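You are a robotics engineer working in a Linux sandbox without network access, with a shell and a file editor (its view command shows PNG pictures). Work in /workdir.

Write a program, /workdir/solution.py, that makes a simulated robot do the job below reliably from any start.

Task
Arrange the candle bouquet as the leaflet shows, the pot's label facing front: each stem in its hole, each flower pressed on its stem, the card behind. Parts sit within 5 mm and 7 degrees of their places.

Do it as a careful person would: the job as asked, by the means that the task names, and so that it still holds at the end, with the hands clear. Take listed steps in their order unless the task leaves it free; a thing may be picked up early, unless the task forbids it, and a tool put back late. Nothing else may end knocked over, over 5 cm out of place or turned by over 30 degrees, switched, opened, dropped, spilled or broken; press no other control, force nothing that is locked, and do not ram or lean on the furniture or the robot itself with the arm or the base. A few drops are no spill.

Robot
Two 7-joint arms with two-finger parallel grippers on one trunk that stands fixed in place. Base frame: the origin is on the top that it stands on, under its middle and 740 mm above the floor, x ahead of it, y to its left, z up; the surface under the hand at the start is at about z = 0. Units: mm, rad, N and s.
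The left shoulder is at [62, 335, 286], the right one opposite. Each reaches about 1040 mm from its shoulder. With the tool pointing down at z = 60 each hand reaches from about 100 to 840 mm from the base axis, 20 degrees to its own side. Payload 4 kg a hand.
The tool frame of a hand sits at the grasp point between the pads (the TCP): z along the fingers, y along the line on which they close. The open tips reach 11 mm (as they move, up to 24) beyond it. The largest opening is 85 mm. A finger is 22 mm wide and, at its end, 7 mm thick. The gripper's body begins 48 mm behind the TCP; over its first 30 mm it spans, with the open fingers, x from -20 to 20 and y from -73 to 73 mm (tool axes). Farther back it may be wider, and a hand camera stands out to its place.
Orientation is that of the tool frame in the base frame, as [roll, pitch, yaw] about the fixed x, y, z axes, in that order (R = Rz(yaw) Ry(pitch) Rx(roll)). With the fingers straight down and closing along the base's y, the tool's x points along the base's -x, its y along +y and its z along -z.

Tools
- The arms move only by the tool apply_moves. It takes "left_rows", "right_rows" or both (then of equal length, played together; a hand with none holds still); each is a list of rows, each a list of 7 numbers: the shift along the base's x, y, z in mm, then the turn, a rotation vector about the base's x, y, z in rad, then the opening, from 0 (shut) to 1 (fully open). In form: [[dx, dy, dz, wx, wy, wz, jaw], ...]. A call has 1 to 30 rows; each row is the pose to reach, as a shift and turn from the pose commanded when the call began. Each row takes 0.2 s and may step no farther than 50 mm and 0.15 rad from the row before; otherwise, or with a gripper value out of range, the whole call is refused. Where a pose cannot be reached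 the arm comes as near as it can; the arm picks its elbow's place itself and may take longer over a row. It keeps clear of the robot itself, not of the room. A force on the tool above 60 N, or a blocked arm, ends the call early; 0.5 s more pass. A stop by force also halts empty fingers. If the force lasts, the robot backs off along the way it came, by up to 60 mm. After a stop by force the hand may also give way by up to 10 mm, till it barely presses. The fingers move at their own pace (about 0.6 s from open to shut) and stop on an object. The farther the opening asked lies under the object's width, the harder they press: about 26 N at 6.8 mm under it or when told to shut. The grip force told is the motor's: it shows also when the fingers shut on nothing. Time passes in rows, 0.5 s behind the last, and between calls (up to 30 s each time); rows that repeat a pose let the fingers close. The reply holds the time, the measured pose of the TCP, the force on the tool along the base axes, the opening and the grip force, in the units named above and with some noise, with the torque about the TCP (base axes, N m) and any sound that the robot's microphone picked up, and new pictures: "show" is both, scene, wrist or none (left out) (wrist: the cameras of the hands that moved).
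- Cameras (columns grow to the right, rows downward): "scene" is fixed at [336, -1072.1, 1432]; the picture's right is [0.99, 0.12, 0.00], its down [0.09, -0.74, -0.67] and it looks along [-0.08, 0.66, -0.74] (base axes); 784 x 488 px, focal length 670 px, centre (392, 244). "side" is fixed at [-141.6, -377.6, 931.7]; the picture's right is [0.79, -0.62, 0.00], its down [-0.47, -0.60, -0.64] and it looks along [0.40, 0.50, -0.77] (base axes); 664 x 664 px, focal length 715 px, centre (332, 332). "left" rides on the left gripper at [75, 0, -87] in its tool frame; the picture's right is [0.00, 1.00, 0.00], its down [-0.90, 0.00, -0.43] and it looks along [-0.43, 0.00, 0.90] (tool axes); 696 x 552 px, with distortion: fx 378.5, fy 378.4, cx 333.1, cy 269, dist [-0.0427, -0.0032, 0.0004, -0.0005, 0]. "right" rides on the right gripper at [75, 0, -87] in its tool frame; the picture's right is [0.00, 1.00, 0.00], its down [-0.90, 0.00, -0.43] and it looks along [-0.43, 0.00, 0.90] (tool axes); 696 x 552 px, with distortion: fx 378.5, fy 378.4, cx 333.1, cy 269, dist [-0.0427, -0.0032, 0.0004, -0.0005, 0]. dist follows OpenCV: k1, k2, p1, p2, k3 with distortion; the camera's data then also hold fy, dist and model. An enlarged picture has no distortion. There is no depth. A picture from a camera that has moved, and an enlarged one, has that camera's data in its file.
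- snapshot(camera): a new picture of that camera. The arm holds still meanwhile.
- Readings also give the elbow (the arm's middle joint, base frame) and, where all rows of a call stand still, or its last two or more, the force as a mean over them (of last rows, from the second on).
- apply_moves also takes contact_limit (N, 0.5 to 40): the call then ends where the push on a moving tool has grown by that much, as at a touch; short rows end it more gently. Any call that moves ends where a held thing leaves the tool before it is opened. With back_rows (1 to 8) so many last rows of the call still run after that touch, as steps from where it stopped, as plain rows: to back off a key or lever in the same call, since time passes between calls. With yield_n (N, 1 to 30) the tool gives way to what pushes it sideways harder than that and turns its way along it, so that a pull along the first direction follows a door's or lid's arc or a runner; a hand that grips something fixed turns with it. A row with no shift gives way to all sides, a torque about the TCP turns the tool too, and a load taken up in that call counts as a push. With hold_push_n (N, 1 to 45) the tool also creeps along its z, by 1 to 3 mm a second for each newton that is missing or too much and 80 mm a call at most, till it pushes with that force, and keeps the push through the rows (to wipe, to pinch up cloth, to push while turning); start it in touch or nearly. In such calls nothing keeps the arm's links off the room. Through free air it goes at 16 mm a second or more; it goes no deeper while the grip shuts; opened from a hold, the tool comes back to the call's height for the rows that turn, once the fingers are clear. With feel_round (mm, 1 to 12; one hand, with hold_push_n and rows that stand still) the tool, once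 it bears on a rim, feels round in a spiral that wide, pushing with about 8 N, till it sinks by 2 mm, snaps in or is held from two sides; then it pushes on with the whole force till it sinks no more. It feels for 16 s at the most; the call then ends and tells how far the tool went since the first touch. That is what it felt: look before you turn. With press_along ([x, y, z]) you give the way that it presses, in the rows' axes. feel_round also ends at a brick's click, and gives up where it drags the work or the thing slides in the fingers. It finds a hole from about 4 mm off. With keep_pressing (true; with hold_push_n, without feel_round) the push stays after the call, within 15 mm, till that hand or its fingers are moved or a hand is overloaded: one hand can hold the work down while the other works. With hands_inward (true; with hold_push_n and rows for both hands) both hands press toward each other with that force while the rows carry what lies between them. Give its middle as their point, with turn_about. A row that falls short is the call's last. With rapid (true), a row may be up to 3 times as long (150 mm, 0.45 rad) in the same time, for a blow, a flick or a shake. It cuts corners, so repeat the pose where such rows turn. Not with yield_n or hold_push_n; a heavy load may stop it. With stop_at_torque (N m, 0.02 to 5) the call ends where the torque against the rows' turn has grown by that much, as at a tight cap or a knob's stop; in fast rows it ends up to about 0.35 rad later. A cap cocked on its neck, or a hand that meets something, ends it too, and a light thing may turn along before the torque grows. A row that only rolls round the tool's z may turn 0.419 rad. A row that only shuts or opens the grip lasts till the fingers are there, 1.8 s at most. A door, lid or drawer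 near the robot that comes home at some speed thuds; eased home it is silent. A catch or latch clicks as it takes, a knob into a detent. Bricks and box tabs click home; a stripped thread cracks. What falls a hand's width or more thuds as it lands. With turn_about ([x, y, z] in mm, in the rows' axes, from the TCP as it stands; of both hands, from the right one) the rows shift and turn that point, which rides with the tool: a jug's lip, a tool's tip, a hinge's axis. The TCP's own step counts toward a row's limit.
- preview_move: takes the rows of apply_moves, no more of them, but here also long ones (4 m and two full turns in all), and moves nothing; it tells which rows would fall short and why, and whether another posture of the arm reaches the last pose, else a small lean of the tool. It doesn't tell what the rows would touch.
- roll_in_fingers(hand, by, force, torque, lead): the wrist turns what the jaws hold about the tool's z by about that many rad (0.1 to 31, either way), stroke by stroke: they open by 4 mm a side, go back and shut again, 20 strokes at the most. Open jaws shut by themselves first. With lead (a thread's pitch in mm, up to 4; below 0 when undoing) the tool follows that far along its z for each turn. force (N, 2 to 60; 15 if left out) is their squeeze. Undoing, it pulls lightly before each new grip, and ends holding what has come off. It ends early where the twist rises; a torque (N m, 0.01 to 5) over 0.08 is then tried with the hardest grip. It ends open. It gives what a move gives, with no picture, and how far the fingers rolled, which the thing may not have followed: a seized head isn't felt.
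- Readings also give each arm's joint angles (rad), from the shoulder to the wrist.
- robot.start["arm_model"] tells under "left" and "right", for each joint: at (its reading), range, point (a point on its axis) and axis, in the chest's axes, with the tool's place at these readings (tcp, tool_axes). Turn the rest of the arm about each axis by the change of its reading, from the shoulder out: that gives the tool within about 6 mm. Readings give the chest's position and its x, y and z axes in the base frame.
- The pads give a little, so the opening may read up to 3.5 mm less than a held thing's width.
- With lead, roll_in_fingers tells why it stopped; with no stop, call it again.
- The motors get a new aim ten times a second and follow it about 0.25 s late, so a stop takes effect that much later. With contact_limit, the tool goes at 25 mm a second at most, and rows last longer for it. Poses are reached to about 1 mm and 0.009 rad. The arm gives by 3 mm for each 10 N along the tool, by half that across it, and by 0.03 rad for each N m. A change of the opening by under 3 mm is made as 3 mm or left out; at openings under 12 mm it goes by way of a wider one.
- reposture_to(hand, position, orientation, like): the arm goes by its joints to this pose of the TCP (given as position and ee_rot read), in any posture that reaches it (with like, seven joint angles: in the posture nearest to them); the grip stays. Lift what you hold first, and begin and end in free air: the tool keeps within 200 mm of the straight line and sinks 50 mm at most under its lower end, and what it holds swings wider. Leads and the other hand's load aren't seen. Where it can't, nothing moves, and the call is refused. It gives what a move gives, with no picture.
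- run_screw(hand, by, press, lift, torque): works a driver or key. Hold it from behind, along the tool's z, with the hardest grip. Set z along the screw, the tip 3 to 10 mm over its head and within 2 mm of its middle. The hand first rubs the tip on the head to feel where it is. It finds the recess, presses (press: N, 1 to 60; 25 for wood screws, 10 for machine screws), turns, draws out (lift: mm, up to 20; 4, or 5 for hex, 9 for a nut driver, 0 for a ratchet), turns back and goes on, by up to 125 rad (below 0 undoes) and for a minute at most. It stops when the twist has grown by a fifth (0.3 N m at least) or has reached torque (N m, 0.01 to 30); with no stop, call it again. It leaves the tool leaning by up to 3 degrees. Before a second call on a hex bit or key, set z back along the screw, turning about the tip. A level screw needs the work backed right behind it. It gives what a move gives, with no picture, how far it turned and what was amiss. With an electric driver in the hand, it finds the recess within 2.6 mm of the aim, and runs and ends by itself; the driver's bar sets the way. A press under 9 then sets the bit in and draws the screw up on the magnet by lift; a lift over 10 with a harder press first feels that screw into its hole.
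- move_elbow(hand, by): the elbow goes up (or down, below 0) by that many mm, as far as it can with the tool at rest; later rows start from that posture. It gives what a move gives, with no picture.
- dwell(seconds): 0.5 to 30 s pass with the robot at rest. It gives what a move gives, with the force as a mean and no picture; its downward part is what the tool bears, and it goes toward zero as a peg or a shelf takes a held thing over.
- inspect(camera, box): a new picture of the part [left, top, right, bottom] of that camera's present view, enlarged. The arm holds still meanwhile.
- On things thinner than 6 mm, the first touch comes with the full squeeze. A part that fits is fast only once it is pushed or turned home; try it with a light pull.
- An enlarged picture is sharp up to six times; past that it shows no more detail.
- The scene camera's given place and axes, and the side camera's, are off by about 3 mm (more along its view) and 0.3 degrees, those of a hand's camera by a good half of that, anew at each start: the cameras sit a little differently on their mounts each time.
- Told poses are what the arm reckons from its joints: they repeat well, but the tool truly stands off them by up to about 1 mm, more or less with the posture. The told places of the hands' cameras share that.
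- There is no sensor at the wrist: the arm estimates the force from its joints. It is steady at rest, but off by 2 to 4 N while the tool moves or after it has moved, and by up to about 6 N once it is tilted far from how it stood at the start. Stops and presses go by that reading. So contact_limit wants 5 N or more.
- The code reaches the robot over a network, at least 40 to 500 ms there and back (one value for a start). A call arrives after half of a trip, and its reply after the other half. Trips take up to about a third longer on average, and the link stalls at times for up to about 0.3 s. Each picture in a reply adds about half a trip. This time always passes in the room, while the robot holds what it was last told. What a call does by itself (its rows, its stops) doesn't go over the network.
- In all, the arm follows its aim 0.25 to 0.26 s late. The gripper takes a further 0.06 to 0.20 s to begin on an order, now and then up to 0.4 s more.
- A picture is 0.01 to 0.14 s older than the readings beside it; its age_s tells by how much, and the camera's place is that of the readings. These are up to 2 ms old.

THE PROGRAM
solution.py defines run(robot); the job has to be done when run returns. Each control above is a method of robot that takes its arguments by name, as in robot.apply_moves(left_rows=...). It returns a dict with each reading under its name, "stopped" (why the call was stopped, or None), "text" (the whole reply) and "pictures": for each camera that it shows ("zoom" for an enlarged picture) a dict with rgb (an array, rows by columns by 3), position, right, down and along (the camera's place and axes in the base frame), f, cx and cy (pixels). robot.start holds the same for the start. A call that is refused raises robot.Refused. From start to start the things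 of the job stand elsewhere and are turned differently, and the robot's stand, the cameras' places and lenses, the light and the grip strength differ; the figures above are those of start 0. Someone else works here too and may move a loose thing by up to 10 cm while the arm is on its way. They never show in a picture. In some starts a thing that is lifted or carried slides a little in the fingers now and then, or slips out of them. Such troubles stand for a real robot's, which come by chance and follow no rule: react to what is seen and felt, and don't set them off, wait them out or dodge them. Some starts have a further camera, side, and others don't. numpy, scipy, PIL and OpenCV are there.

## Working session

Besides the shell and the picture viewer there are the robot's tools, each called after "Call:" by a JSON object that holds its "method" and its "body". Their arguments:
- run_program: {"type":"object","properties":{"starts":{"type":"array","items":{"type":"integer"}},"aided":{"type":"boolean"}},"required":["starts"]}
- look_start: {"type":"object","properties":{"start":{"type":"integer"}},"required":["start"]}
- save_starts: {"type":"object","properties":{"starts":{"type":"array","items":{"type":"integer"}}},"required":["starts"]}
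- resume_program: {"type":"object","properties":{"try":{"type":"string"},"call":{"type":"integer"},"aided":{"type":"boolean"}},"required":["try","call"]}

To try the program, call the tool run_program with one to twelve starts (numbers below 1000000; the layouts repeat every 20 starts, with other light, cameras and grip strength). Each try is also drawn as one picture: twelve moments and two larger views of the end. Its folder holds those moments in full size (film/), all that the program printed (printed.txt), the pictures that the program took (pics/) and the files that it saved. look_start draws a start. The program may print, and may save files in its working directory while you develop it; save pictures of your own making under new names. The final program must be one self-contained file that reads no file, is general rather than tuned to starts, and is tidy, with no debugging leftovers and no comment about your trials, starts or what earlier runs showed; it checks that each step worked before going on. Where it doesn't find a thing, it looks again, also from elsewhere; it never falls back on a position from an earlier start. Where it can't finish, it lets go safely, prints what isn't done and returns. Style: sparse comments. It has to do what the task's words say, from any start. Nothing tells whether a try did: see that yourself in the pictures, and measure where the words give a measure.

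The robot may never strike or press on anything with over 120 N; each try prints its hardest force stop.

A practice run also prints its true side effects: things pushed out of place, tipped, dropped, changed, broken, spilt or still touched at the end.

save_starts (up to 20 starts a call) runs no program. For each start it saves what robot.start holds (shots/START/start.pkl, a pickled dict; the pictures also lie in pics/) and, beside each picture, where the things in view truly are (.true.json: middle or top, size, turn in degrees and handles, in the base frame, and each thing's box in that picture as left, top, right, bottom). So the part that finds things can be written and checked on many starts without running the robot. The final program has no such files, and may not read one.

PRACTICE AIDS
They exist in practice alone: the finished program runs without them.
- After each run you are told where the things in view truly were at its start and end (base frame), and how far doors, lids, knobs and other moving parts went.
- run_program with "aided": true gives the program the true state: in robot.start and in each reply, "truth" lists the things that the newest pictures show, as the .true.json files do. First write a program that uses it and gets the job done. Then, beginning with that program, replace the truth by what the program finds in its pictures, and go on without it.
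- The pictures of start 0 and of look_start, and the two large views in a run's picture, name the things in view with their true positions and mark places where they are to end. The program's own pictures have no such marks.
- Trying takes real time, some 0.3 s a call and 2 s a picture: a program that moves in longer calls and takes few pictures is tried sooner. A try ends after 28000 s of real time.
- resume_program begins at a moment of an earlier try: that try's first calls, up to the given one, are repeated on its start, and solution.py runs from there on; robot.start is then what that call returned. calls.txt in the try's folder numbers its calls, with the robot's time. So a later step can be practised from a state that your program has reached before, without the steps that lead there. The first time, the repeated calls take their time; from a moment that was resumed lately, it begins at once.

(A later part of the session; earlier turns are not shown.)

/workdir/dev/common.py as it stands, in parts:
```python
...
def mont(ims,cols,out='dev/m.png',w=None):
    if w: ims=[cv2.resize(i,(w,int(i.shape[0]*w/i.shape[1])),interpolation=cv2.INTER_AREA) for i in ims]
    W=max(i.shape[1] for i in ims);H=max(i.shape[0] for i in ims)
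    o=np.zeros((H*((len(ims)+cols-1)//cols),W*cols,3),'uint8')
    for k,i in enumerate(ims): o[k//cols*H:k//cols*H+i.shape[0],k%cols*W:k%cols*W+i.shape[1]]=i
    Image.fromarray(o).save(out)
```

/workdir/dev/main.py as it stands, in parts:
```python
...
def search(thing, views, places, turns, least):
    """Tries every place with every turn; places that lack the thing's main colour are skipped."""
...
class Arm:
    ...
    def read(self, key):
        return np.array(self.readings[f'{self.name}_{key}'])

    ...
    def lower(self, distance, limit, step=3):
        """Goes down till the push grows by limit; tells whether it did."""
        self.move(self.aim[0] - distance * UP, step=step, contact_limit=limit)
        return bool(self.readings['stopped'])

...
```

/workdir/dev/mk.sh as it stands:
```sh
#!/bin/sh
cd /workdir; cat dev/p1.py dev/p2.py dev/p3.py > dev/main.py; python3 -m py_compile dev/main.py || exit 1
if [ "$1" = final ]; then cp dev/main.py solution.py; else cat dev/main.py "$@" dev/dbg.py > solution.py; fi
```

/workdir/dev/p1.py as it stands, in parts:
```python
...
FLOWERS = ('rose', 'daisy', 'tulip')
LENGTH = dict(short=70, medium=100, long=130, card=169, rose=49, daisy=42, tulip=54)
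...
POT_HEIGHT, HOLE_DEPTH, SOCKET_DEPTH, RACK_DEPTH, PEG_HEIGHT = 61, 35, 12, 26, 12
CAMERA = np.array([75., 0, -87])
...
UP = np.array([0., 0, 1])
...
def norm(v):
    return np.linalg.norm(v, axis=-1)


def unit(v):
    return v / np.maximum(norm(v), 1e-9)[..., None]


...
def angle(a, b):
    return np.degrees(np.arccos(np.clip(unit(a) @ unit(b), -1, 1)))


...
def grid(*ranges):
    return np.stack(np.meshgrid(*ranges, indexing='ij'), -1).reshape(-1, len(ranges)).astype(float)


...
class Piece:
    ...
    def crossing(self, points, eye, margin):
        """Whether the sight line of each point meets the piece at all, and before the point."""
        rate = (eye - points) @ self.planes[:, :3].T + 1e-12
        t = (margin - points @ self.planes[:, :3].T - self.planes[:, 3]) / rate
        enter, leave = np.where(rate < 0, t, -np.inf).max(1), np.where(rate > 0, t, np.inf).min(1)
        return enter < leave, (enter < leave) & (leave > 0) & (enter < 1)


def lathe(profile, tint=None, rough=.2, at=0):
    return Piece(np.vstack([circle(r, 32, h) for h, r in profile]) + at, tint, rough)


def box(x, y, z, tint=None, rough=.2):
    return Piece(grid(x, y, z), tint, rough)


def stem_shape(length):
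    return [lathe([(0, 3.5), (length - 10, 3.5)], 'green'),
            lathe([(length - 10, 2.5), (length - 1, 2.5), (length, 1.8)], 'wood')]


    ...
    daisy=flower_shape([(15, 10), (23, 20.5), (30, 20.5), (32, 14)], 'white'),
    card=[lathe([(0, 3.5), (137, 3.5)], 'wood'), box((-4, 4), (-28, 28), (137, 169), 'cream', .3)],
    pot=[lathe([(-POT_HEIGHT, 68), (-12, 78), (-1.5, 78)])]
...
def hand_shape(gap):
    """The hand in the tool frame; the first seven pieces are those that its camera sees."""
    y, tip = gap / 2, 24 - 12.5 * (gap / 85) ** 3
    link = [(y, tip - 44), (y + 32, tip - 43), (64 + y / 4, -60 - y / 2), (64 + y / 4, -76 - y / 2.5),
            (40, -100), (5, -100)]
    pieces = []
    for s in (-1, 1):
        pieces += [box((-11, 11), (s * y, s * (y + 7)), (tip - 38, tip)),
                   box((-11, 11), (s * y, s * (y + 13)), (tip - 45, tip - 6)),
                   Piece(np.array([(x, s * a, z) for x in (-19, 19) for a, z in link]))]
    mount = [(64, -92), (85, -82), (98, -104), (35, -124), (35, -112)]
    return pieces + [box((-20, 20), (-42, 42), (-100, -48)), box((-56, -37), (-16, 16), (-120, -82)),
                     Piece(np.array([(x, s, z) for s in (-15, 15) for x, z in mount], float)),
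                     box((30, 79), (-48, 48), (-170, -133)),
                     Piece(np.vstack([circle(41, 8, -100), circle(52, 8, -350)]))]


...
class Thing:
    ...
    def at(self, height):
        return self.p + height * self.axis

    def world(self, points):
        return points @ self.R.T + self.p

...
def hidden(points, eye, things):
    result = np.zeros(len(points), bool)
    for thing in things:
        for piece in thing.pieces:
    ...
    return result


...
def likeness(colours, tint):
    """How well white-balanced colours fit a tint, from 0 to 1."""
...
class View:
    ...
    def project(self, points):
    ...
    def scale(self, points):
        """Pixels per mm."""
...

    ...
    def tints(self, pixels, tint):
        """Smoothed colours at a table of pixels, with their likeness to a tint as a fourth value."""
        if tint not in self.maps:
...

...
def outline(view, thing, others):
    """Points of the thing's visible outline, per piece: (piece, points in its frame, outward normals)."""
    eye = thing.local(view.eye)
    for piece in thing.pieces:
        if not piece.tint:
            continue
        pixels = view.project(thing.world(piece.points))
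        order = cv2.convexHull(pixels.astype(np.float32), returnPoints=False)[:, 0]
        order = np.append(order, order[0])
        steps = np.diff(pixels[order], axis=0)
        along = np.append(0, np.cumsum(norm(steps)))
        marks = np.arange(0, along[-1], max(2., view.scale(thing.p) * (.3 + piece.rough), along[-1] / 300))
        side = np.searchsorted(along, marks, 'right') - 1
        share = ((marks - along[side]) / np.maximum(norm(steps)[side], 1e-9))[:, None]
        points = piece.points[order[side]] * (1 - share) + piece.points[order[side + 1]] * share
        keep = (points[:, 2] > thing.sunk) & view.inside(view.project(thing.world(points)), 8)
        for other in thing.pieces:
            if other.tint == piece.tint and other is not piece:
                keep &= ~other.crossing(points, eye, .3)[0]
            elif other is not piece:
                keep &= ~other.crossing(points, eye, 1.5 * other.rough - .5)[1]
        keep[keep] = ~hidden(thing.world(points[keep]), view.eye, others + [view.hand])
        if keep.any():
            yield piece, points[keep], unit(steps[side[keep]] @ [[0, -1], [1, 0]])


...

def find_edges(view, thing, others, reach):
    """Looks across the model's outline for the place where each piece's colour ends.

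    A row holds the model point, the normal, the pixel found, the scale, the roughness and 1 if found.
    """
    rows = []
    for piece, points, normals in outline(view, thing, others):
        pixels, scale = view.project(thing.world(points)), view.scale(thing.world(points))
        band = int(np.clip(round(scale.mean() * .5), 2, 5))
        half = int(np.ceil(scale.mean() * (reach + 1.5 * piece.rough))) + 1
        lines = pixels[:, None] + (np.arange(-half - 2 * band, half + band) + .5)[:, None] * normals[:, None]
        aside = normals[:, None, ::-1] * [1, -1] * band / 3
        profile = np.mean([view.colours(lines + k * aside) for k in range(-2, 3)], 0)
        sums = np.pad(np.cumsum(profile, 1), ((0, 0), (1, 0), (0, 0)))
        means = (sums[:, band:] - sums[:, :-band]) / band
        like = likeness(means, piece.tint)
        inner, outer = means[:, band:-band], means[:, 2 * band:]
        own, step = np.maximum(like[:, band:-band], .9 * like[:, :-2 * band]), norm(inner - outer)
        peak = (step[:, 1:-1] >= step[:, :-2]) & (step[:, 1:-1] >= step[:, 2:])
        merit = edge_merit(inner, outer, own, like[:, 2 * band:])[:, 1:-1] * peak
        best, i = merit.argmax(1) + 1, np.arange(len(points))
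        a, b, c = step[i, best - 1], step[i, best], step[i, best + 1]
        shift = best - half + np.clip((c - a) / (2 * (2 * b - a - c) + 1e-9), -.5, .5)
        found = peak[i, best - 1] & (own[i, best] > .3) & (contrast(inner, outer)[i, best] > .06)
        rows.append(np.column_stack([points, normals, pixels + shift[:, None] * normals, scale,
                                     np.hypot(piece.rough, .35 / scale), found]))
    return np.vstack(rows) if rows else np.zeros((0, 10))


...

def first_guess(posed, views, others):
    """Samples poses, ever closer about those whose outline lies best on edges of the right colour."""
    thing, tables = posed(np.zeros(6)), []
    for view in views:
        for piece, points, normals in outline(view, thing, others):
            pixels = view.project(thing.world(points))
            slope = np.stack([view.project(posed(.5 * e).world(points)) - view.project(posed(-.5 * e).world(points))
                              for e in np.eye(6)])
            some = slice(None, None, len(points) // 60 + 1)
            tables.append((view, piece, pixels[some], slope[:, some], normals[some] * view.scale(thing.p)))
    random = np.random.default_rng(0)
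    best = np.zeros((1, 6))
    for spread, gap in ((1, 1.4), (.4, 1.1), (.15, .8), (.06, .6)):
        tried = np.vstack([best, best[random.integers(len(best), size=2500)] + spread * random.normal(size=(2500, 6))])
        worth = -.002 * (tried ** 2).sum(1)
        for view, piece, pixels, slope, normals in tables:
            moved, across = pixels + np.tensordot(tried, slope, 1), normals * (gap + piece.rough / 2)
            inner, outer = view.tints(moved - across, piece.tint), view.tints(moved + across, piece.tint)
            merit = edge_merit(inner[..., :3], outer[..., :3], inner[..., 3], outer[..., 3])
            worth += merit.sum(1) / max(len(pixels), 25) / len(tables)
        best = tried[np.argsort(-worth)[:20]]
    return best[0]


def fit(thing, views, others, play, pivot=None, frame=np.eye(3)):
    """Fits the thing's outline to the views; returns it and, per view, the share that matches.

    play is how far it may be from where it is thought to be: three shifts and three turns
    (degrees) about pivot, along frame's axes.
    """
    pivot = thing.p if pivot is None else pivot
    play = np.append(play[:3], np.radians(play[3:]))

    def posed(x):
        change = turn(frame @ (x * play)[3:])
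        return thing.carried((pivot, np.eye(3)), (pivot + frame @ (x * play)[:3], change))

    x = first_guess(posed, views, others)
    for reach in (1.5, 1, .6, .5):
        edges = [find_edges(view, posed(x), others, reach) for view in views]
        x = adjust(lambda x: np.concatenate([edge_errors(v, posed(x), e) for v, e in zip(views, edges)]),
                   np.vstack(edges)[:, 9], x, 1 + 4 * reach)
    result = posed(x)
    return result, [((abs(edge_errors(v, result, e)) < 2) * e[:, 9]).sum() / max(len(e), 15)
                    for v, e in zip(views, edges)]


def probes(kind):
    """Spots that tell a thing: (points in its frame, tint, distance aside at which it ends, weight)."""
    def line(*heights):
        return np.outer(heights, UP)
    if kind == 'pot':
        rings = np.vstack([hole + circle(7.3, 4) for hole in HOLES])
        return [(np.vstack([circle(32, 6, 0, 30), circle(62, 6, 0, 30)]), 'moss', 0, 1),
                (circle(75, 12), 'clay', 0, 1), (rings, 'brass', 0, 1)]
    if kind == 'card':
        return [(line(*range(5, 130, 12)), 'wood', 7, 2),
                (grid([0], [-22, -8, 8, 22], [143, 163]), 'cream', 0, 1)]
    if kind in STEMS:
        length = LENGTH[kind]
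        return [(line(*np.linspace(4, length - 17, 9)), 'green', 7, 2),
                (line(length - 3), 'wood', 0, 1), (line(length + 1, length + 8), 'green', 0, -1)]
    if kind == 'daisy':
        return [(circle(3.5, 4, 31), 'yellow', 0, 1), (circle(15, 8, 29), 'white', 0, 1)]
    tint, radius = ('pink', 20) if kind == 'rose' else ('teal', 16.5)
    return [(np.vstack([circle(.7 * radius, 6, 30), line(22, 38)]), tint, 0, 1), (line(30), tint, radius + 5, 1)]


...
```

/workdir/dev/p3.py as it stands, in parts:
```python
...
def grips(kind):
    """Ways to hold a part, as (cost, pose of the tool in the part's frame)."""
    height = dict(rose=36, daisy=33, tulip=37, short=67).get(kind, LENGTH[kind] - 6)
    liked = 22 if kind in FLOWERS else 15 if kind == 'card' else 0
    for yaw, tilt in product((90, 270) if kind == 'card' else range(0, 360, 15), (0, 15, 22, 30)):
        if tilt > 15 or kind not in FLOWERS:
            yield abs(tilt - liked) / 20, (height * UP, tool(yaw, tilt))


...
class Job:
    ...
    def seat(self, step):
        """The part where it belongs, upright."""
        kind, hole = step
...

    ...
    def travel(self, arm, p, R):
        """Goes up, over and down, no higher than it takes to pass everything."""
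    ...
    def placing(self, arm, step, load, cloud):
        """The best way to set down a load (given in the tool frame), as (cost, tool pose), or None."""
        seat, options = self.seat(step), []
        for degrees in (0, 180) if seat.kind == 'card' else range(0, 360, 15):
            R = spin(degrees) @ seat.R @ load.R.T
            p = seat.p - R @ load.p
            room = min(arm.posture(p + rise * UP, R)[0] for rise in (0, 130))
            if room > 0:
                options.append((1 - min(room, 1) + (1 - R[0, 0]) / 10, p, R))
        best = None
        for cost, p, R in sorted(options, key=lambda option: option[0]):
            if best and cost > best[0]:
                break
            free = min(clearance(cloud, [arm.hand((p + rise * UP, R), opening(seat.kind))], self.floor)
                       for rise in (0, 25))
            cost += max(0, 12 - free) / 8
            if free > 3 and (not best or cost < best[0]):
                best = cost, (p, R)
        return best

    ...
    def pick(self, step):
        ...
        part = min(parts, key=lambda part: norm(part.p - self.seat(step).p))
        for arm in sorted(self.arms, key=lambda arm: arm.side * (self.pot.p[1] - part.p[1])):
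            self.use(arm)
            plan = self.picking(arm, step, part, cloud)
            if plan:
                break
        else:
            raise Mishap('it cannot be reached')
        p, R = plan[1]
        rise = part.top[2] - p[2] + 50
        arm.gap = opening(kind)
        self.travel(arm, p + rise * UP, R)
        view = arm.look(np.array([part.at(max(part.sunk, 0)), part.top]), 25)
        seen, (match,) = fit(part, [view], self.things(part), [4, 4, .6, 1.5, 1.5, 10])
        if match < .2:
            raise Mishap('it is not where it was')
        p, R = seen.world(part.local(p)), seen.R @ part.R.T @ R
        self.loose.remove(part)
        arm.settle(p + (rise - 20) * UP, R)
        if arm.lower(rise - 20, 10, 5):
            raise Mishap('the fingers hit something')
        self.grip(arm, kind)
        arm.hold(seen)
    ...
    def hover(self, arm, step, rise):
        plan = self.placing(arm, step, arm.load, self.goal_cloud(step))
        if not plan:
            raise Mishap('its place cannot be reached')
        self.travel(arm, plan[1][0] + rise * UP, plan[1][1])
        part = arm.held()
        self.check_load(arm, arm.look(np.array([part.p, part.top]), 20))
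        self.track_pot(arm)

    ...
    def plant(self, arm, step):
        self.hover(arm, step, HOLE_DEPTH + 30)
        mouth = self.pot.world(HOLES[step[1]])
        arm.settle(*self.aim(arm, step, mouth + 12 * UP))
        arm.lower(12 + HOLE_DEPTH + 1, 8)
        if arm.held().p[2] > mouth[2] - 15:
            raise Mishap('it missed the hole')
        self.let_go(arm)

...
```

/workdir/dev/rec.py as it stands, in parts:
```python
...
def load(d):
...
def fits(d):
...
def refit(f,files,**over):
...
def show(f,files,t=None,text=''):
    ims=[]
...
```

View /workdir/dev/m.png

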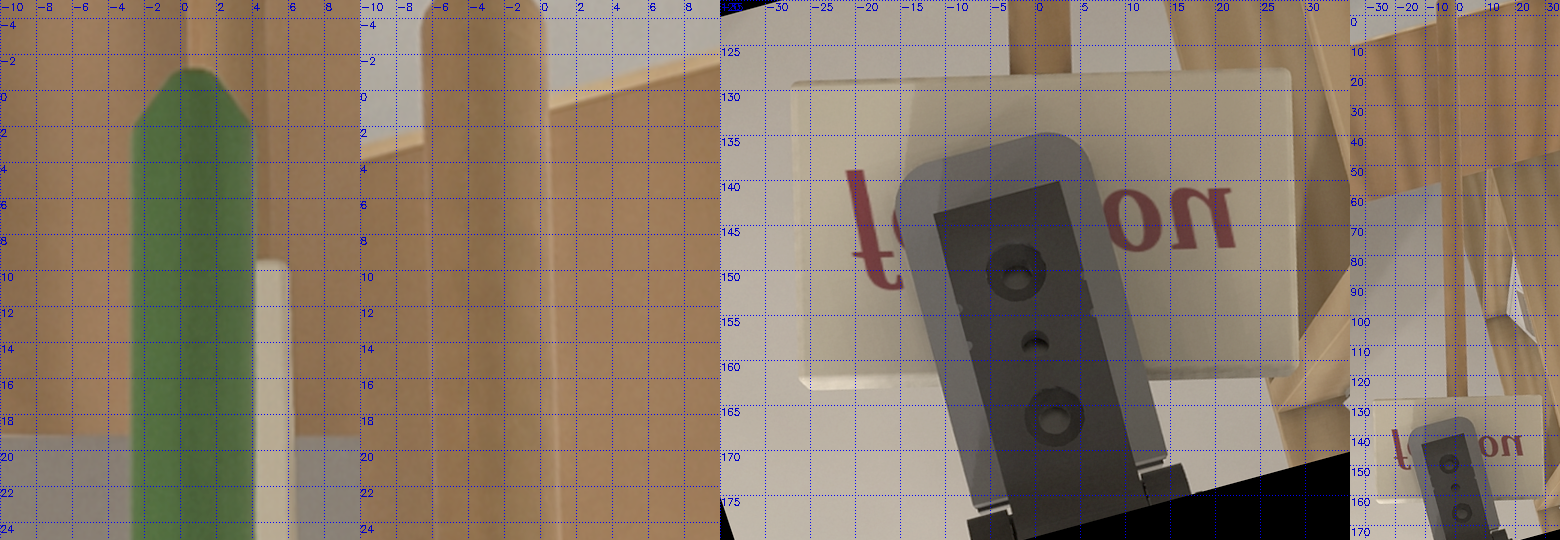

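View /workdir/dev/m2.png

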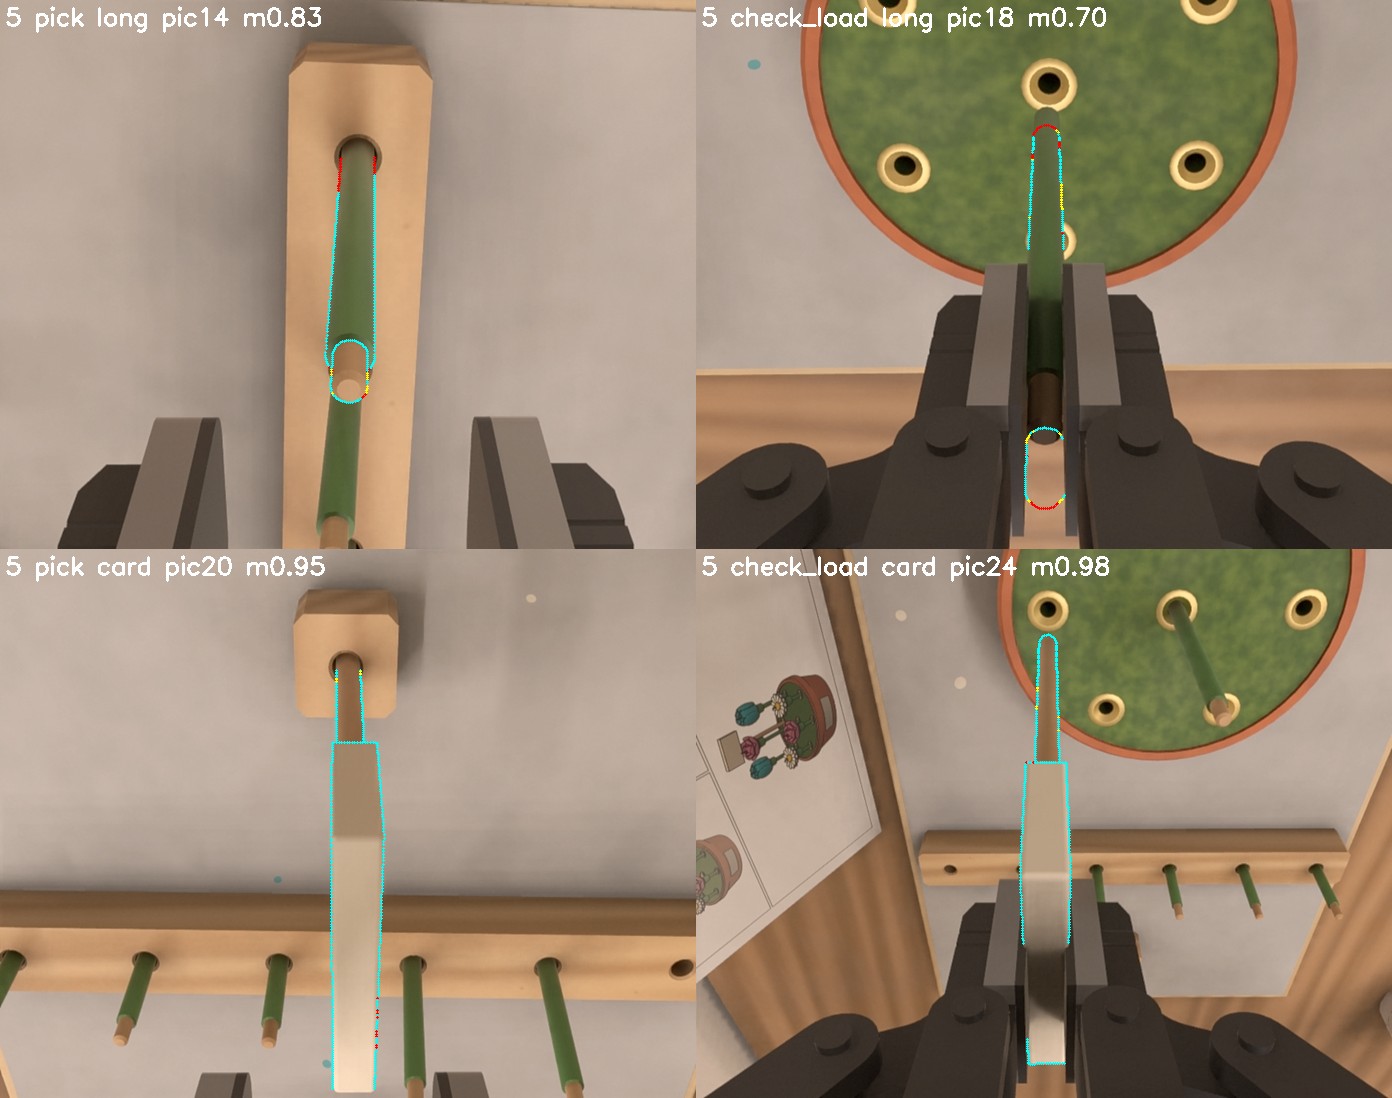

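```bash
cd /workdir; python3 - <<'E'
s=open('dev/p1.py').read()
s=s.replace("lathe([(0, 3.5), (length - 10, 3.5)], 'green')","lathe([(0, 1.3), (4, 3.5), (length - 10, 3.5)], 'green')")
s=s.replace("card=[lathe([(0, 3.5), (137, 3.5)], 'wood'), box((-4, 4), (-28, 28), (137, 169), 'cream', .3)]","card=[lathe([(0, 1.3), (4, 3.5), (135, 3.5)], 'wood'), box((-4, 4), (-27.8, 27.8), (135.2, 168.8), 'cream', .3)]")
s=s.replace('''    """Points of the thing's visible outline, per piece: (piece, points in its frame, outward normals)."""''','''    """The thing's visible outline, in parts: (piece, tint beyond it or None, points, outward normals)."""''')
a=s.index("        for other in thing.pieces:\n            if other.tint == piece.tint"); b=s.index("def find_edges(")
s=s[:a]+'''        beyond = np.full(len(points), None)
        for other in thing.pieces:
            if other.tint == piece.tint and other is not piece:
                keep &= ~other.crossing(points, eye, .3)[0]
            elif other is not piece:
                anywhere, before = other.crossing(points, eye, 1.5 * other.rough - .5)
                keep &= ~before
                beyond[anywhere] = other.tint
        keep[keep] = ~hidden(thing.world(points[keep]), view.eye, others + [view.hand])
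        for tint in dict.fromkeys(beyond[keep]):
            some = keep & (beyond == tint)
            yield piece, tint, points[some], unit(steps[side[some]] @ [[0, -1], [1, 0]])


def contrast(inner, outer):
    return norm(inner - outer) / (norm(inner + outer) / 2 + .1)


def edge_merit(inner, outer, own, outside, beyond):
    """own: the likeness inside; outside: the likeness there to beyond or, without one, to the same tint."""
    return own * np.tanh(contrast(inner, outer) / .25) * (outside if beyond else 1 - .6 * outside)


'''+s[b:]
s=s.replace("""    for piece, points, normals in outline(view, thing, others):
        pixels, scale""","""    for piece, beyond, points, normals in outline(view, thing, others):
        pixels, scale""")
s=s.replace("merit = edge_merit(inner, outer, own, like[:, 2 * band:])[:, 1:-1] * peak","merit = edge_merit(inner, outer, own, likeness(outer, beyond or piece.tint), beyond)\n        merit = (merit * step ** .3)[:, 1:-1] * peak")
a=s.index("def first_guess("); b=s.index("def fit(")
s=s[:a]+'''def first_guess(posed, views, others):
    """Samples poses, ever closer about those whose outline lies best on edges of the right colour."""
    thing, tables = posed(np.zeros(6)), []
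    for view in views:
        for piece, beyond, points, normals in outline(view, thing, others):
            alike = (normals @ normals.T > .9).sum(1)
            weights = np.cumsum(1 / np.maximum(alike, 5) ** .7)
            some = np.searchsorted(weights, (np.arange(36) + .5) / 36 * weights[-1])
            points, normals = points[some], normals[some] * view.scale(thing.p)
            slope = np.stack([view.project(posed(.5 * e).world(points)) - view.project(posed(-.5 * e).world(points))
                              for e in np.eye(6)])
            tables.append((view, piece, beyond, view.project(thing.world(points)), slope, normals,
                           min(1, len(alike) / 20)))
    random = np.random.default_rng(0)
    best = np.zeros((1, 6))
    for spread, gap in ((1, 1.4), (.6, 1.2), (.3, 1), (.15, .8), (.06, .6)):
        noise = spread * random.normal(size=(2500, 6)) * random.uniform(.3, 1.3, (2500, 1))
        tried = np.vstack([best, best[random.integers(len(best), size=2500)] + noise])
        worth = -.003 * (tried ** 2).sum(1) * sum(table[-1] for table in tables)
        for view, piece, beyond, pixels, slope, normals, weight in tables:
            moved, across = pixels + np.tensordot(tried, slope, 1), normals * (gap + piece.rough / 2)
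            inner = view.tints(moved - across, piece.tint)
            outer = view.tints(moved + across, beyond or piece.tint)
            worth += weight * edge_merit(inner[..., :3], outer[..., :3], inner[..., 3], outer[..., 3], beyond).mean(1)
        best = tried[np.argsort(-worth)[:20]]
    return best[0]


'''+s[b:]
s=s.replace("""    for s in (-1, 1):
        pieces += [box((-11, 11), (s * y, s * (y + 7)), (tip - 38, tip)),""","""    for s in (-1, 1):
        pieces += [box((-11, 11), (s * y, s * (y + 7)), (tip - 38, tip), rough=.5),""")
s=s.replace("grid([0], [-22, -8, 8, 22], [143, 163])","grid([0], [-22, -8, 8, 22], [141, 163])")
open('dev/p1.py','w').write(s)

s=open('dev/p3.py').read()
s=s.replace("liked = 22 if kind in FLOWERS else 15 if kind == 'card' else 0","liked = 22 if kind in FLOWERS else 15")
s=s.replace("""options.append((1 - min(room, 1) + (1 - R[0, 0]) / 10, p, R))""","""flipped = seat.kind == 'card' and degrees == 180
                options.append((1 - min(room, 1) + (1 - R[0, 0]) / 10 + flipped, p, R))""")
s=s.replace("""        self.travel(arm, plan[1][0] + rise * UP, plan[1][1])
""","""        p, R = plan[1]
        p = p + rise * UP
        if step[0] not in FLOWERS:
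            sight = R @ (CAMERA - arm.load.p)
            p[:2] += sight[:2] / sight[2] * (rise - HOLE_DEPTH - 5)
        self.travel(arm, p, R)
""")
s=s.replace("arm.lower(12 + HOLE_DEPTH + 1, 8)","arm.lower(12 + HOLE_DEPTH + 1, 12)")
open('dev/p3.py','w').write(s)
E
dev/mk.sh; cat > dev/t2.py <<'E'
import sys; sys.path.insert(0,'dev')
from rec import *
import time,re
ims=[]
for d in sys.argv[3:]:
  for tag,f,files in fits(d):
    if not re.search(sys.argv[1],f"{tag} {f['thing'][0]} pic{f['views'][-1]['n']} "): continue
    t0=time.time(); t,m,vs,o=refit(f,files); x=f['truth']
    print(d[5:],tag,t.kind,f['views'][-1]['n'],'mv',t.p-f['thing'][1],'tilt %.1f'%M.angle(t.axis,M.UP),np.round(m,2),'err',x and t.kind!='pot' and t.at(M.LENGTH[t.kind]/2)-x['centre'],x and x['tilt'],'%.1f'%(time.time()-t0)); f['match']=m; ims+=show(f,files,t,d.split('start')[1])
c=int(sys.argv[2])
if c: mont(ims[:c*c],c,w=min(696,1560//c))
E
python3 dev/t2.py 'check_load' 3 runs/012_start5 runs/012_start0 runs/013_start5
```

```text
012_start5 check_load short 15 mv [ 1.81  0.46 -0.41] tilt 1.9 [0.72] err [ 0.53 -0.78 -1.16] 0 0.3
012_start5 check_load short 19 mv [-5.22  0.88  0.8 ] tilt 4.7 [0.81] err [-2.62 -0.78 -0.06] 0 0.2
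012_start0 check_load short 15 mv [-2.15 -0.14 -1.56] tilt 1.1 [0.92] err [ 0.47 -1.44 -2.66] 0 0.2
012_start0 check_load short 19 mv [-2.01 -0.18 -1.19] tilt 1.2 [0.86] err [ 0.39 -0.6  -2.37] 0 0.2
012_start0 check_load short 23 mv [-2.11 -0.55 -0.91] tilt 1.0 [0.95] err [ 0.52 -0.92 -1.92] 1 0.2
013_start5 check_load long 18 mv [-0.42  0.17 -0.6 ] tilt 0.2 [0.8] err [-0.03 -0.7  -0.54] 0 0.2
013_start5 check_load card 24 mv [-0.6   3.62 -5.49] tilt 1.3 [0.98] err [-0.75 -0.18  0.41] 2 0.2
```

Call:
{"method": "run_program", "body": {"starts": [5,0], "aided": true}}

```text
start 5: the program ran to its end; ended at 557 s after 322 calls; force stops 0; side effects: none; picture: runs/014_start5/film.png
truly, at the start (base frame, mm): long stem middle [488.0, 120.0, 78.0], turned -90.0 degrees; medium stem middle [389.0, 121.0, 63.0], turned -90.0 degrees; medium stem middle [439.0, 121.0, 63.0], turned -90.0 degrees; short stem middle [290.0, 120.0, 48.0], turned -90.0 degrees; short stem middle [240.0, 120.0, 48.0], turned -90.0 degrees; short stem middle [340.0, 120.0, 48.0], turned -90.0 degrees; card pick middle [367.0, 228.0, 98.0], turned -90.0 degrees; wax rose middle [365.0, -370.0, 49.0], turned -90.0 degrees; wax tulip middle [460.0, -370.0, 51.0], turned -90.0 degrees; wax tulip middle [270.0, -275.0, 51.0], turned -90.0 degrees; wax daisy middle [270.0, -370.0, 45.0], turned -90.0 degrees; wax rose middle [460.0, -275.0, 49.0], turned -90.0 degrees; wax daisy middle [365.0, -275.0, 45.0], turned -90.0 degrees; flower pot middle [365.0, -70.0, 44.0], turned -90.0 degrees; bouquet leaflet middle [639.0, -98.0, 133.0], turned -90.0 degrees; pale work board middle [365.0, -70.0, 19.0], turned -90.0 degrees
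truly, at the end (base frame, mm): long stem middle [366.0, -70.0, 103.0], turned -168.0 degrees; medium stem middle [393.0, -21.0, 88.0], turned -76.0 degrees; medium stem middle [394.0, -118.0, 88.0], turned -75.0 degrees; short stem middle [310.0, -70.0, 73.0], turned -91.0 degrees; short stem middle [337.0, -119.0, 73.0], turned -101.0 degrees; short stem middle [337.0, -21.0, 73.0], turned -72.0 degrees; card pick middle [420.0, -72.0, 123.0], turned -90.0 degrees; wax rose middle [366.0, -69.0, 182.0], turned -1.0 degrees; wax tulip middle [395.0, -118.0, 154.0], turned -93.0 degrees; wax tulip middle [392.0, -19.0, 154.0], turned -87.0 degrees; wax daisy middle [337.0, -120.0, 118.0], turned -120.0 degrees; wax rose middle [311.0, -69.0, 122.0], turned -92.0 degrees; wax daisy middle [338.0, -20.0, 118.0], turned -43.0 degrees
t 557.0 pics 72 cpu 43

start 0: the program ran to its end; ended at 621 s after 331 calls; force stops 0; side effects: none; picture: runs/014_start0/film.png
truly, at the start (base frame, mm): long stem middle [438.0, 220.0, 78.0], turned -90.0 degrees; medium stem middle [339.0, 221.0, 63.0], turned -90.0 degrees; medium stem middle [389.0, 221.0, 63.0], turned -90.0 degrees; short stem middle [240.0, 220.0, 48.0], turned -90.0 degrees; short stem middle [190.0, 220.0, 48.0], turned -90.0 degrees; short stem middle [290.0, 220.0, 48.0], turned -90.0 degrees; card pick middle [317.0, 329.0, 98.0], turned -90.0 degrees; wax rose middle [315.0, -270.0, 49.0], turned -90.0 degrees; wax tulip middle [410.0, -270.0, 51.0], turned -90.0 degrees; wax tulip middle [220.0, -175.0, 51.0], turned -90.0 degrees; wax daisy middle [220.0, -270.0, 45.0], turned -90.0 degrees; wax rose middle [410.0, -175.0, 49.0], turned -90.0 degrees; wax daisy middle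 [315.0, -175.0, 45.0], turned -90.0 degrees; flower pot middle [315.0, 30.0, 44.0], turned -90.0 degrees; bouquet leaflet middle [585.0, 30.0, 133.0], turned -90.0 degrees; pale work board middle [315.0, 30.0, 19.0], turned -90.0 degrees
truly, at the end (base frame, mm): long stem middle [314.0, 30.0, 103.0], turned -179.0 degrees; medium stem middle [343.0, 79.0, 88.0], turned -85.0 degrees; medium stem middle [342.0, -19.0, 88.0], turned -81.0 degrees; short stem middle [258.0, 30.0, 73.0], turned -57.0 degrees; short stem middle [287.0, -18.0, 73.0], turned -45.0 degrees; short stem middle [288.0, 79.0, 73.0], turned -117.0 degrees; card pick middle [374.0, 30.0, 123.0], turned -90.0 degrees; wax rose middle [312.0, 31.0, 182.0], turned 14.0 degrees; wax tulip middle [340.0, -21.0, 154.0], turned -75.0 degrees; wax tulip middle [344.0, 80.0, 154.0], turned -92.0 degrees; wax daisy middle [289.0, -17.0, 118.0], turned -134.0 degrees; wax rose middle [257.0, 31.0, 122.0], turned -119.0 degrees; wax daisy middle [288.0, 80.0, 118.0], turned -58.0 degrees
t 621.1 pics 72 cpu 44
```

```bash
cd /workdir; grep -h 'fit \|MISH' runs/014_start*/log.txt | grep -v 'survey\|track' | cut -c8-150
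```

```text
  fit pick short pic [14] moved [ 1.1 -0.2 -0.1] tilt 0.2 match [91.] err [ 1.  -1.2 -1.1] 0 0.2s
  fit check_load short pic [15] moved [-2.4 -0.1 -1.4] tilt 1.0 match [90.] err [ 0.1 -1.  -2.4] 0 0.2s
  fit check_placed short pic [17] moved [-0.1 -0.2 -0.1] tilt 0.4 match [95.] err [ 0.3 -1.4 -0.9] 0 0.2s
  fit pick short pic [18] moved [ 1.2  0.2 -0. ] tilt 0.0 match [93.] err [ 1.  -1.4 -1. ] 0 0.2s
  fit check_load short pic [19] moved [-2.9 -0.  -2.2] tilt 1.4 match [85.] err [ 0.2 -0.7 -3.2] 0 0.2s
  fit check_placed short pic [21] moved [-0.1 -0.2 -0.1] tilt 0.6 match [95.] err [ 0.4 -0.8 -0.9] 0 0.2s
  fit pick short pic [22] moved [ 0.8 -0.3 -0.1] tilt 0.4 match [89.] err [ 0.8 -1.2 -1.1] 0 0.2s
  fit check_load short pic [23] moved [-2.  -0.3 -1.2] tilt 1.0 match [84.] err [-0.4 -0.9 -1.7] 1 0.2s
  fit check_placed short pic [25] moved [-0.1 -0.1 -0.1] tilt 0.6 match [95.] err [ 0.2 -0.8 -1.1] 0 0.2s
  fit pick rose pic [26] moved [-0.5  1.3  0.1] tilt 0.3 match [98.] err [-0.5  0.3 -0.7] 0 0.2s
  fit check_load rose pic [27] moved [-0.9 -0.5 -1.1] tilt 1.0 match [98.] err [-0.9  0.3 -1.5] 1 0.2s
  fit check_placed short pic [29] moved [-0.1 -0.2 -0.2] tilt 0.8 match [97.] err [-0.  -0.5 -1. ] 0 0.2s
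  fit check_placed rose pic [30] moved [-1.2  1.2  0.2] tilt 2.1 match [92.] err [-1.2 -0.5 -2.1] 2 0.2s
  fit pick daisy pic [31] moved [ 0.2  0.8 -0. ] tilt 1.0 match [79.] err [-0.8 -0.2 -0.7] 0 0.2s
  fit check_load daisy pic [32] moved [-1.2 -0.4 -1.4] tilt 1.1 match [95.] err [-1.4 -0.7 -2. ] 1 0.2s
  fit check_placed short pic [34] moved [-0.  -0.2 -0.2] tilt 0.5 match [97.] err [-0.   0.7 -0.7] 0 0.2s
  fit check_placed daisy pic [35] moved [ 0.2  0.1 -0. ] tilt 0.3 match [86.] err [-1.  -1.2 -1.6] 1 0.2s
  fit pick daisy pic [36] moved [-0.4  1.2  0. ] tilt 0.8 match [84.] err [-1.1  0.2 -0.7] 0 0.2s
  fit check_load daisy pic [37] moved [ 0.1 -0.6 -0.1] tilt 1.5 match [94.] err [-0.9 -1.2 -1. ] 4 0.2s
  fit check_placed short pic [39] moved [-0.1  0.1 -0.2] tilt 0.7 match [96.] err [-0.3  0.  -1.2] 0 0.2s
  fit check_placed daisy pic [40] moved [0.3 1.1 0. ] tilt 1.5 match [91.] err [-2.  -0.2 -2. ] 2 0.2s
  fit pick medium pic [41] moved [ 2.1 -0.5 -0.1] tilt 0.0 match [86.] err [ 1.4 -1.3 -0.8] 0 0.2s
  fit check_load medium pic [42] moved [-2.2  0.6 -1.4] tilt 0.7 match [73.] err [ 0.2 -0.8 -1.8] 0 0.2s
  fit check_placed medium pic [44] moved [-0.1 -0.1 -0.1] tilt 0.4 match [87.] err [ 0.4 -1.7 -1.1] 0 0.2s
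  fit pick medium pic [45] moved [ 2.8  0.3 -0. ] tilt 0.3 match [92.] err [ 1.6 -1.3 -0.6] 0 0.2s
  fit check_load medium pic [46] moved [-2.9  0.2 -1.7] tilt 1.2 match [85.] err [ 0.7 -1.2 -2.3] 0 0.2s
  fit check_placed medium pic [48] moved [-0.1 -0.  -0. ] tilt 0.3 match [83.] err [ 0.1 -0.6 -1.1] 0 0.2s
  fit pick tulip pic [49] moved [-0.9  1.1  0.2] tilt 0.2 match [96.] err [-0.6  0.2 -0.6] 0 0.2s
  fit check_load tulip pic [50] moved [ 0.4  0.  -0.1] tilt 0.2 match [98.] err [-0.3 -0.1 -1. ] 0 0.2s
  fit check_placed medium pic [52] moved [-0.2 -0.  -0.1] tilt 0.6 match [89.] err [-0.1 -0.4 -0.7] 0 0.3s
  fit check_placed tulip pic [53] moved [0.5 0.8 0.1] tilt 0.7 match [84.] err [-0.7 -0.5 -1.4] 1 0.2s
  fit pick tulip pic [54] moved [-0.   0.8  0.2] tilt 0.1 match [99.] err [-0.5 -0.1 -0.5] 0 0.2s
  fit check_load tulip pic [55] moved [-0.7  0.2 -0.6] tilt 1.1 match [99.] err [ 0.  -0.1 -1.5] 0 0.2s
  fit check_placed medium pic [57] moved [-0.1 -0.2 -0. ] tilt 0.4 match [94.] err [-0.3  0.2 -0.9] 0 0.2s
  fit check_placed tulip pic [58] moved [-2.2 -0.1  0.2] tilt 1.7 match [92.] err [-0.6  0.2 -1.7] 2 0.2s
  fit pick long pic [59] moved [ 0.6  1.9 -0. ] tilt 1.0 match [97.] err [-0.3 -1.1 -1. ] 2 0.2s
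  fit check_load long pic [60] moved [ 0.1 -1.2 -0.3] tilt 1.0 match [57.] err [ 0.1 -1.7 -1.7] 1 0.2s
  fit check_placed long pic [62] moved [-0.3 -0.  -0. ] tilt 0.4 match [75.] err [ 0.4 -1.7 -1.1] 1 0.2s
  fit pick rose pic [63] moved [-0.6  1.2  0.1] tilt 0.3 match [98.] err [-0.5  0.1 -1. ] 0 0.3s
  fit check_load rose pic [64] moved [0.6 1.  0. ] tilt 1.5 match [94.] err [-0.9  0.6 -0.4] 3 0.2s
  fit check_placed long pic [66] moved [-0.3 -0.3 -0.1] tilt 0.9 match [92.] err [-0.6  0.3 -0.5] 0 0.3s
  fit check_placed rose pic [67] moved [-2.3  0.7  0.1] tilt 1.3 match [94.] err [-0.3  0.4 -1.8] 1 0.2s
  fit pick card pic [68] moved [-1.4 -1.3 -0.4] tilt 4.6 match [97.] err [ 0.9 -1.9 -1.3] 5 0.3s
  fit check_load card pic [69] moved [-1.7  1.2  0.3] tilt 0.6 match [96.] err [ 0.5 -1.5 -0.7] 1 0.2s
  fit check_placed card pic [71] moved [-0.7  0.2 -0.1] tilt 2.1 match [77.] err [ 0.2 -1.8 -1.4] 2 0.2s
  fit pick short pic [14] moved [-1.  0. -0.] tilt 0.3 match [88.] err [-0.1 -0.9 -0.5] 0 0.2s
  fit check_load short pic [15] moved [-1.8  0.3 -1.9] tilt 0.9 match [79.] err [-1.6 -0.7 -1.7] 0 0.2s
  fit check_placed short pic [17] moved [-0.1 -0.1 -0.2] tilt 0.7 match [93.] err [-0.  -0.7  0.3] 0 0.2s
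  fit pick short pic [18] moved [-0.7 -0.4 -0. ] tilt 0.2 match [88.] err [-0.2 -0.8 -0.5] 0 0.2s
  fit check_load short pic [19] moved [-2.4 -0.3 -2.2] tilt 0.9 match [83.] err [-1.6 -0.5 -2.6] 0 0.2s
  fit check_placed short pic [21] moved [-0.1  0.4 -0.1] tilt 0.8 match [96.] err [ 0.  -0.9  0.6] 0 0.2s
  fit pick short pic [22] moved [-1.5  0.4 -0. ] tilt 0.1 match [87.] err [-0.1 -0.8 -0.6] 0 0.2s
  fit check_load short pic [23] moved [-1.8  0.1 -1.8] tilt 0.8 match [80.] err [-1.4 -0.5 -1.8] 0 0.2s
  fit check_placed short pic [25] moved [-0.   0.1 -0.1] tilt 0.4 match [93.] err [ 0.  -0.4  0.4] 0 0.2s
  fit pick rose pic [26] moved [0.4 0.5 0.1] tilt 0.3 match [98.] err [ 0.8  0.3 -0.4] 0 0.2s
  fit check_load rose pic [27] moved [-1.3 -0.7 -1. ] tilt 1.0 match [99.] err [ 0.7  0.1 -1.1] 1 0.2s
  fit check_placed short pic [29] moved [-0.2  0.  -0.2] tilt 1.2 match [97.] err [ 1.1  0.4 -0.3] 0 0.2s
  fit check_placed rose pic [30] moved [0.7 0.7 0. ] tilt 1.3 match [89.] err [-0.3  0.4 -1.5] 2 0.2s
  fit pick daisy pic [31] moved [ 0.6  0.4 -0.1] tilt 0.3 match [78.] err [ 0.1  0.4 -0.3] 0 0.2s
  fit check_load daisy pic [32] moved [ 0.2  0.3 -0.5] tilt 0.5 match [87.] err [ 0.4  0.5 -0.1] 0 0.2s
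  fit check_placed short pic [34] moved [-0.3  0.1 -0.2] tilt 0.9 match [95.] err [ 0.4  0.3 -0.6] 0 0.2s
  fit check_placed daisy pic [35] moved [ 0.4  0.5 -0.1] tilt 0.8 match [88.] err [ 0.9 -0.5 -1.5] 1 0.2s
  fit pick daisy pic [36] moved [ 0.4  0.3 -0.1] tilt 0.2 match [86.] err [ 0.   0.1 -0.2] 0 0.2s
  fit check_load daisy pic [37] moved [ 0.1 -0.1 -0.5] tilt 0.3 match [95.] err [ 0.7  0.1 -0.2] 1 0.2s
  fit check_placed short pic [39] moved [-0.   0.1 -0.1] tilt 0.5 match [96.] err [ 0.4  0.7 -0.9] 0 0.3s
  fit check_placed daisy pic [40] moved [-0.1 -0.2  0.1] tilt 0.3 match [85.] err [ 0.   1.4 -1.7] 1 0.2s
  fit pick medium pic [41] moved [ 0.7 -2.  -0. ] tilt 0.4 match [86.] err [ 0.6 -1.2 -0.2] 0 0.2s
  fit check_load medium pic [42] moved [-2.6  0.8 -1.8] tilt 1.1 match [78.] err [-0.5 -0.5 -2.2] 1 0.2s
  fit check_placed medium pic [44] moved [-0.1 -0.  -0.1] tilt 0.4 match [88.] err [-0.  -0.6  0.3] 0 0.2s
  fit pick medium pic [45] moved [ 1.2 -2.3 -0.1] tilt 0.8 match [87.] err [ 0.6 -0.8 -0.3] 0 0.2s
  fit check_load medium pic [46] moved [-1.6 -0.1 -1.1] tilt 0.9 match [81.] err [ 0.  -0.7 -1.1] 0 0.2s
  fit check_placed medium pic [48] moved [-0.2 -0.1 -0.1] tilt 1.0 match [89.] err [-0.6 -0.2  0.7] 0 0.2s
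  fit pick tulip pic [49] moved [0.5 0.9 0.2] tilt 0.1 match [97.] err [0.9 0.6 0. ] 0 0.2s
  fit check_load tulip pic [50] moved [ 0.4 -0.6 -0.2] tilt 1.1 match [97.] err [ 1.8 -0.3  0.1] 2 0.2s
  fit check_placed medium pic [52] moved [-0.1 -0.3 -0.1] tilt 0.5 match [90.] err [ 0.5  0.3 -0.5] 0 0.2s
  fit check_placed tulip pic [53] moved [-0.5  1.5  0.2] tilt 1.2 match [82.] err [ 0.5  0.7 -1.2] 1 0.2s
  fit pick tulip pic [54] moved [0.9 0.7 0.2] tilt 0.2 match [97.] err [0.9 0.5 0. ] 0 0.2s
  fit check_load tulip pic [55] moved [-0.1 -0.1 -0.4] tilt 0.3 match [98.] err [ 2.2  0.2 -0.1] 1 0.2s
  fit check_placed medium pic [57] moved [-0.2 -0.1 -0.1] tilt 0.8 match [90.] err [ 1.2  0.8 -0.6] 0 0.2s
  fit check_placed tulip pic [58] moved [0.7 0.5 0.1] tilt 0.7 match [87.] err [-0.4  0.6 -1.4] 1 0.2s
  fit pick long pic [59] moved [ 0.  -1.4 -0. ] tilt 2.3 match [89.] err [-0.1 -0.7 -0.5] 2 0.2s
  fit check_load long pic [60] moved [0.1 1.  0. ] tilt 0.6 match [51.] err [-0.4 -1.1  0.1] 0 0.2s
  fit check_placed long pic [62] moved [-0.4  0.2 -0.1] tilt 0.8 match [73.] err [-0.5 -0.7  0.3] 1 0.2s
  fit pick rose pic [63] moved [0.8 0.  0.1] tilt 0.4 match [97.] err [ 1.1  0.1 -0.4] 0 0.2s
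  fit check_load rose pic [64] moved [ 0.5  0.1 -0.3] tilt 0.6 match [95.] err [ 0.8  1.4 -0.3] 1 0.2s
  fit check_placed long pic [66] moved [-0.1 -0.1 -0.1] tilt 0.5 match [86.] err [ 0.5  0.8 -0.3] 0 0.2s
  fit check_placed rose pic [67] moved [0.7 0.7 0.1] tilt 0.5 match [91.] err [ 0.5  1.2 -1.7] 0 0.2s
  fit pick card pic [68] moved [-1.   2.3 -0.1] tilt 4.9 match [99.] err [-0.4  0.5 -0.2] 5 0.2s
  fit check_load card pic [69] moved [-0.1 -2.1 -3. ] tilt 0.8 match [94.] err [-0.7 -0.9  1.5] 1 0.2s
  fit check_placed card pic [71] moved [ 0.2  0.4 -0.1] tilt 1.5 match [94.] err [-0.4 -0.5 -0.4] 2 0.2s
```

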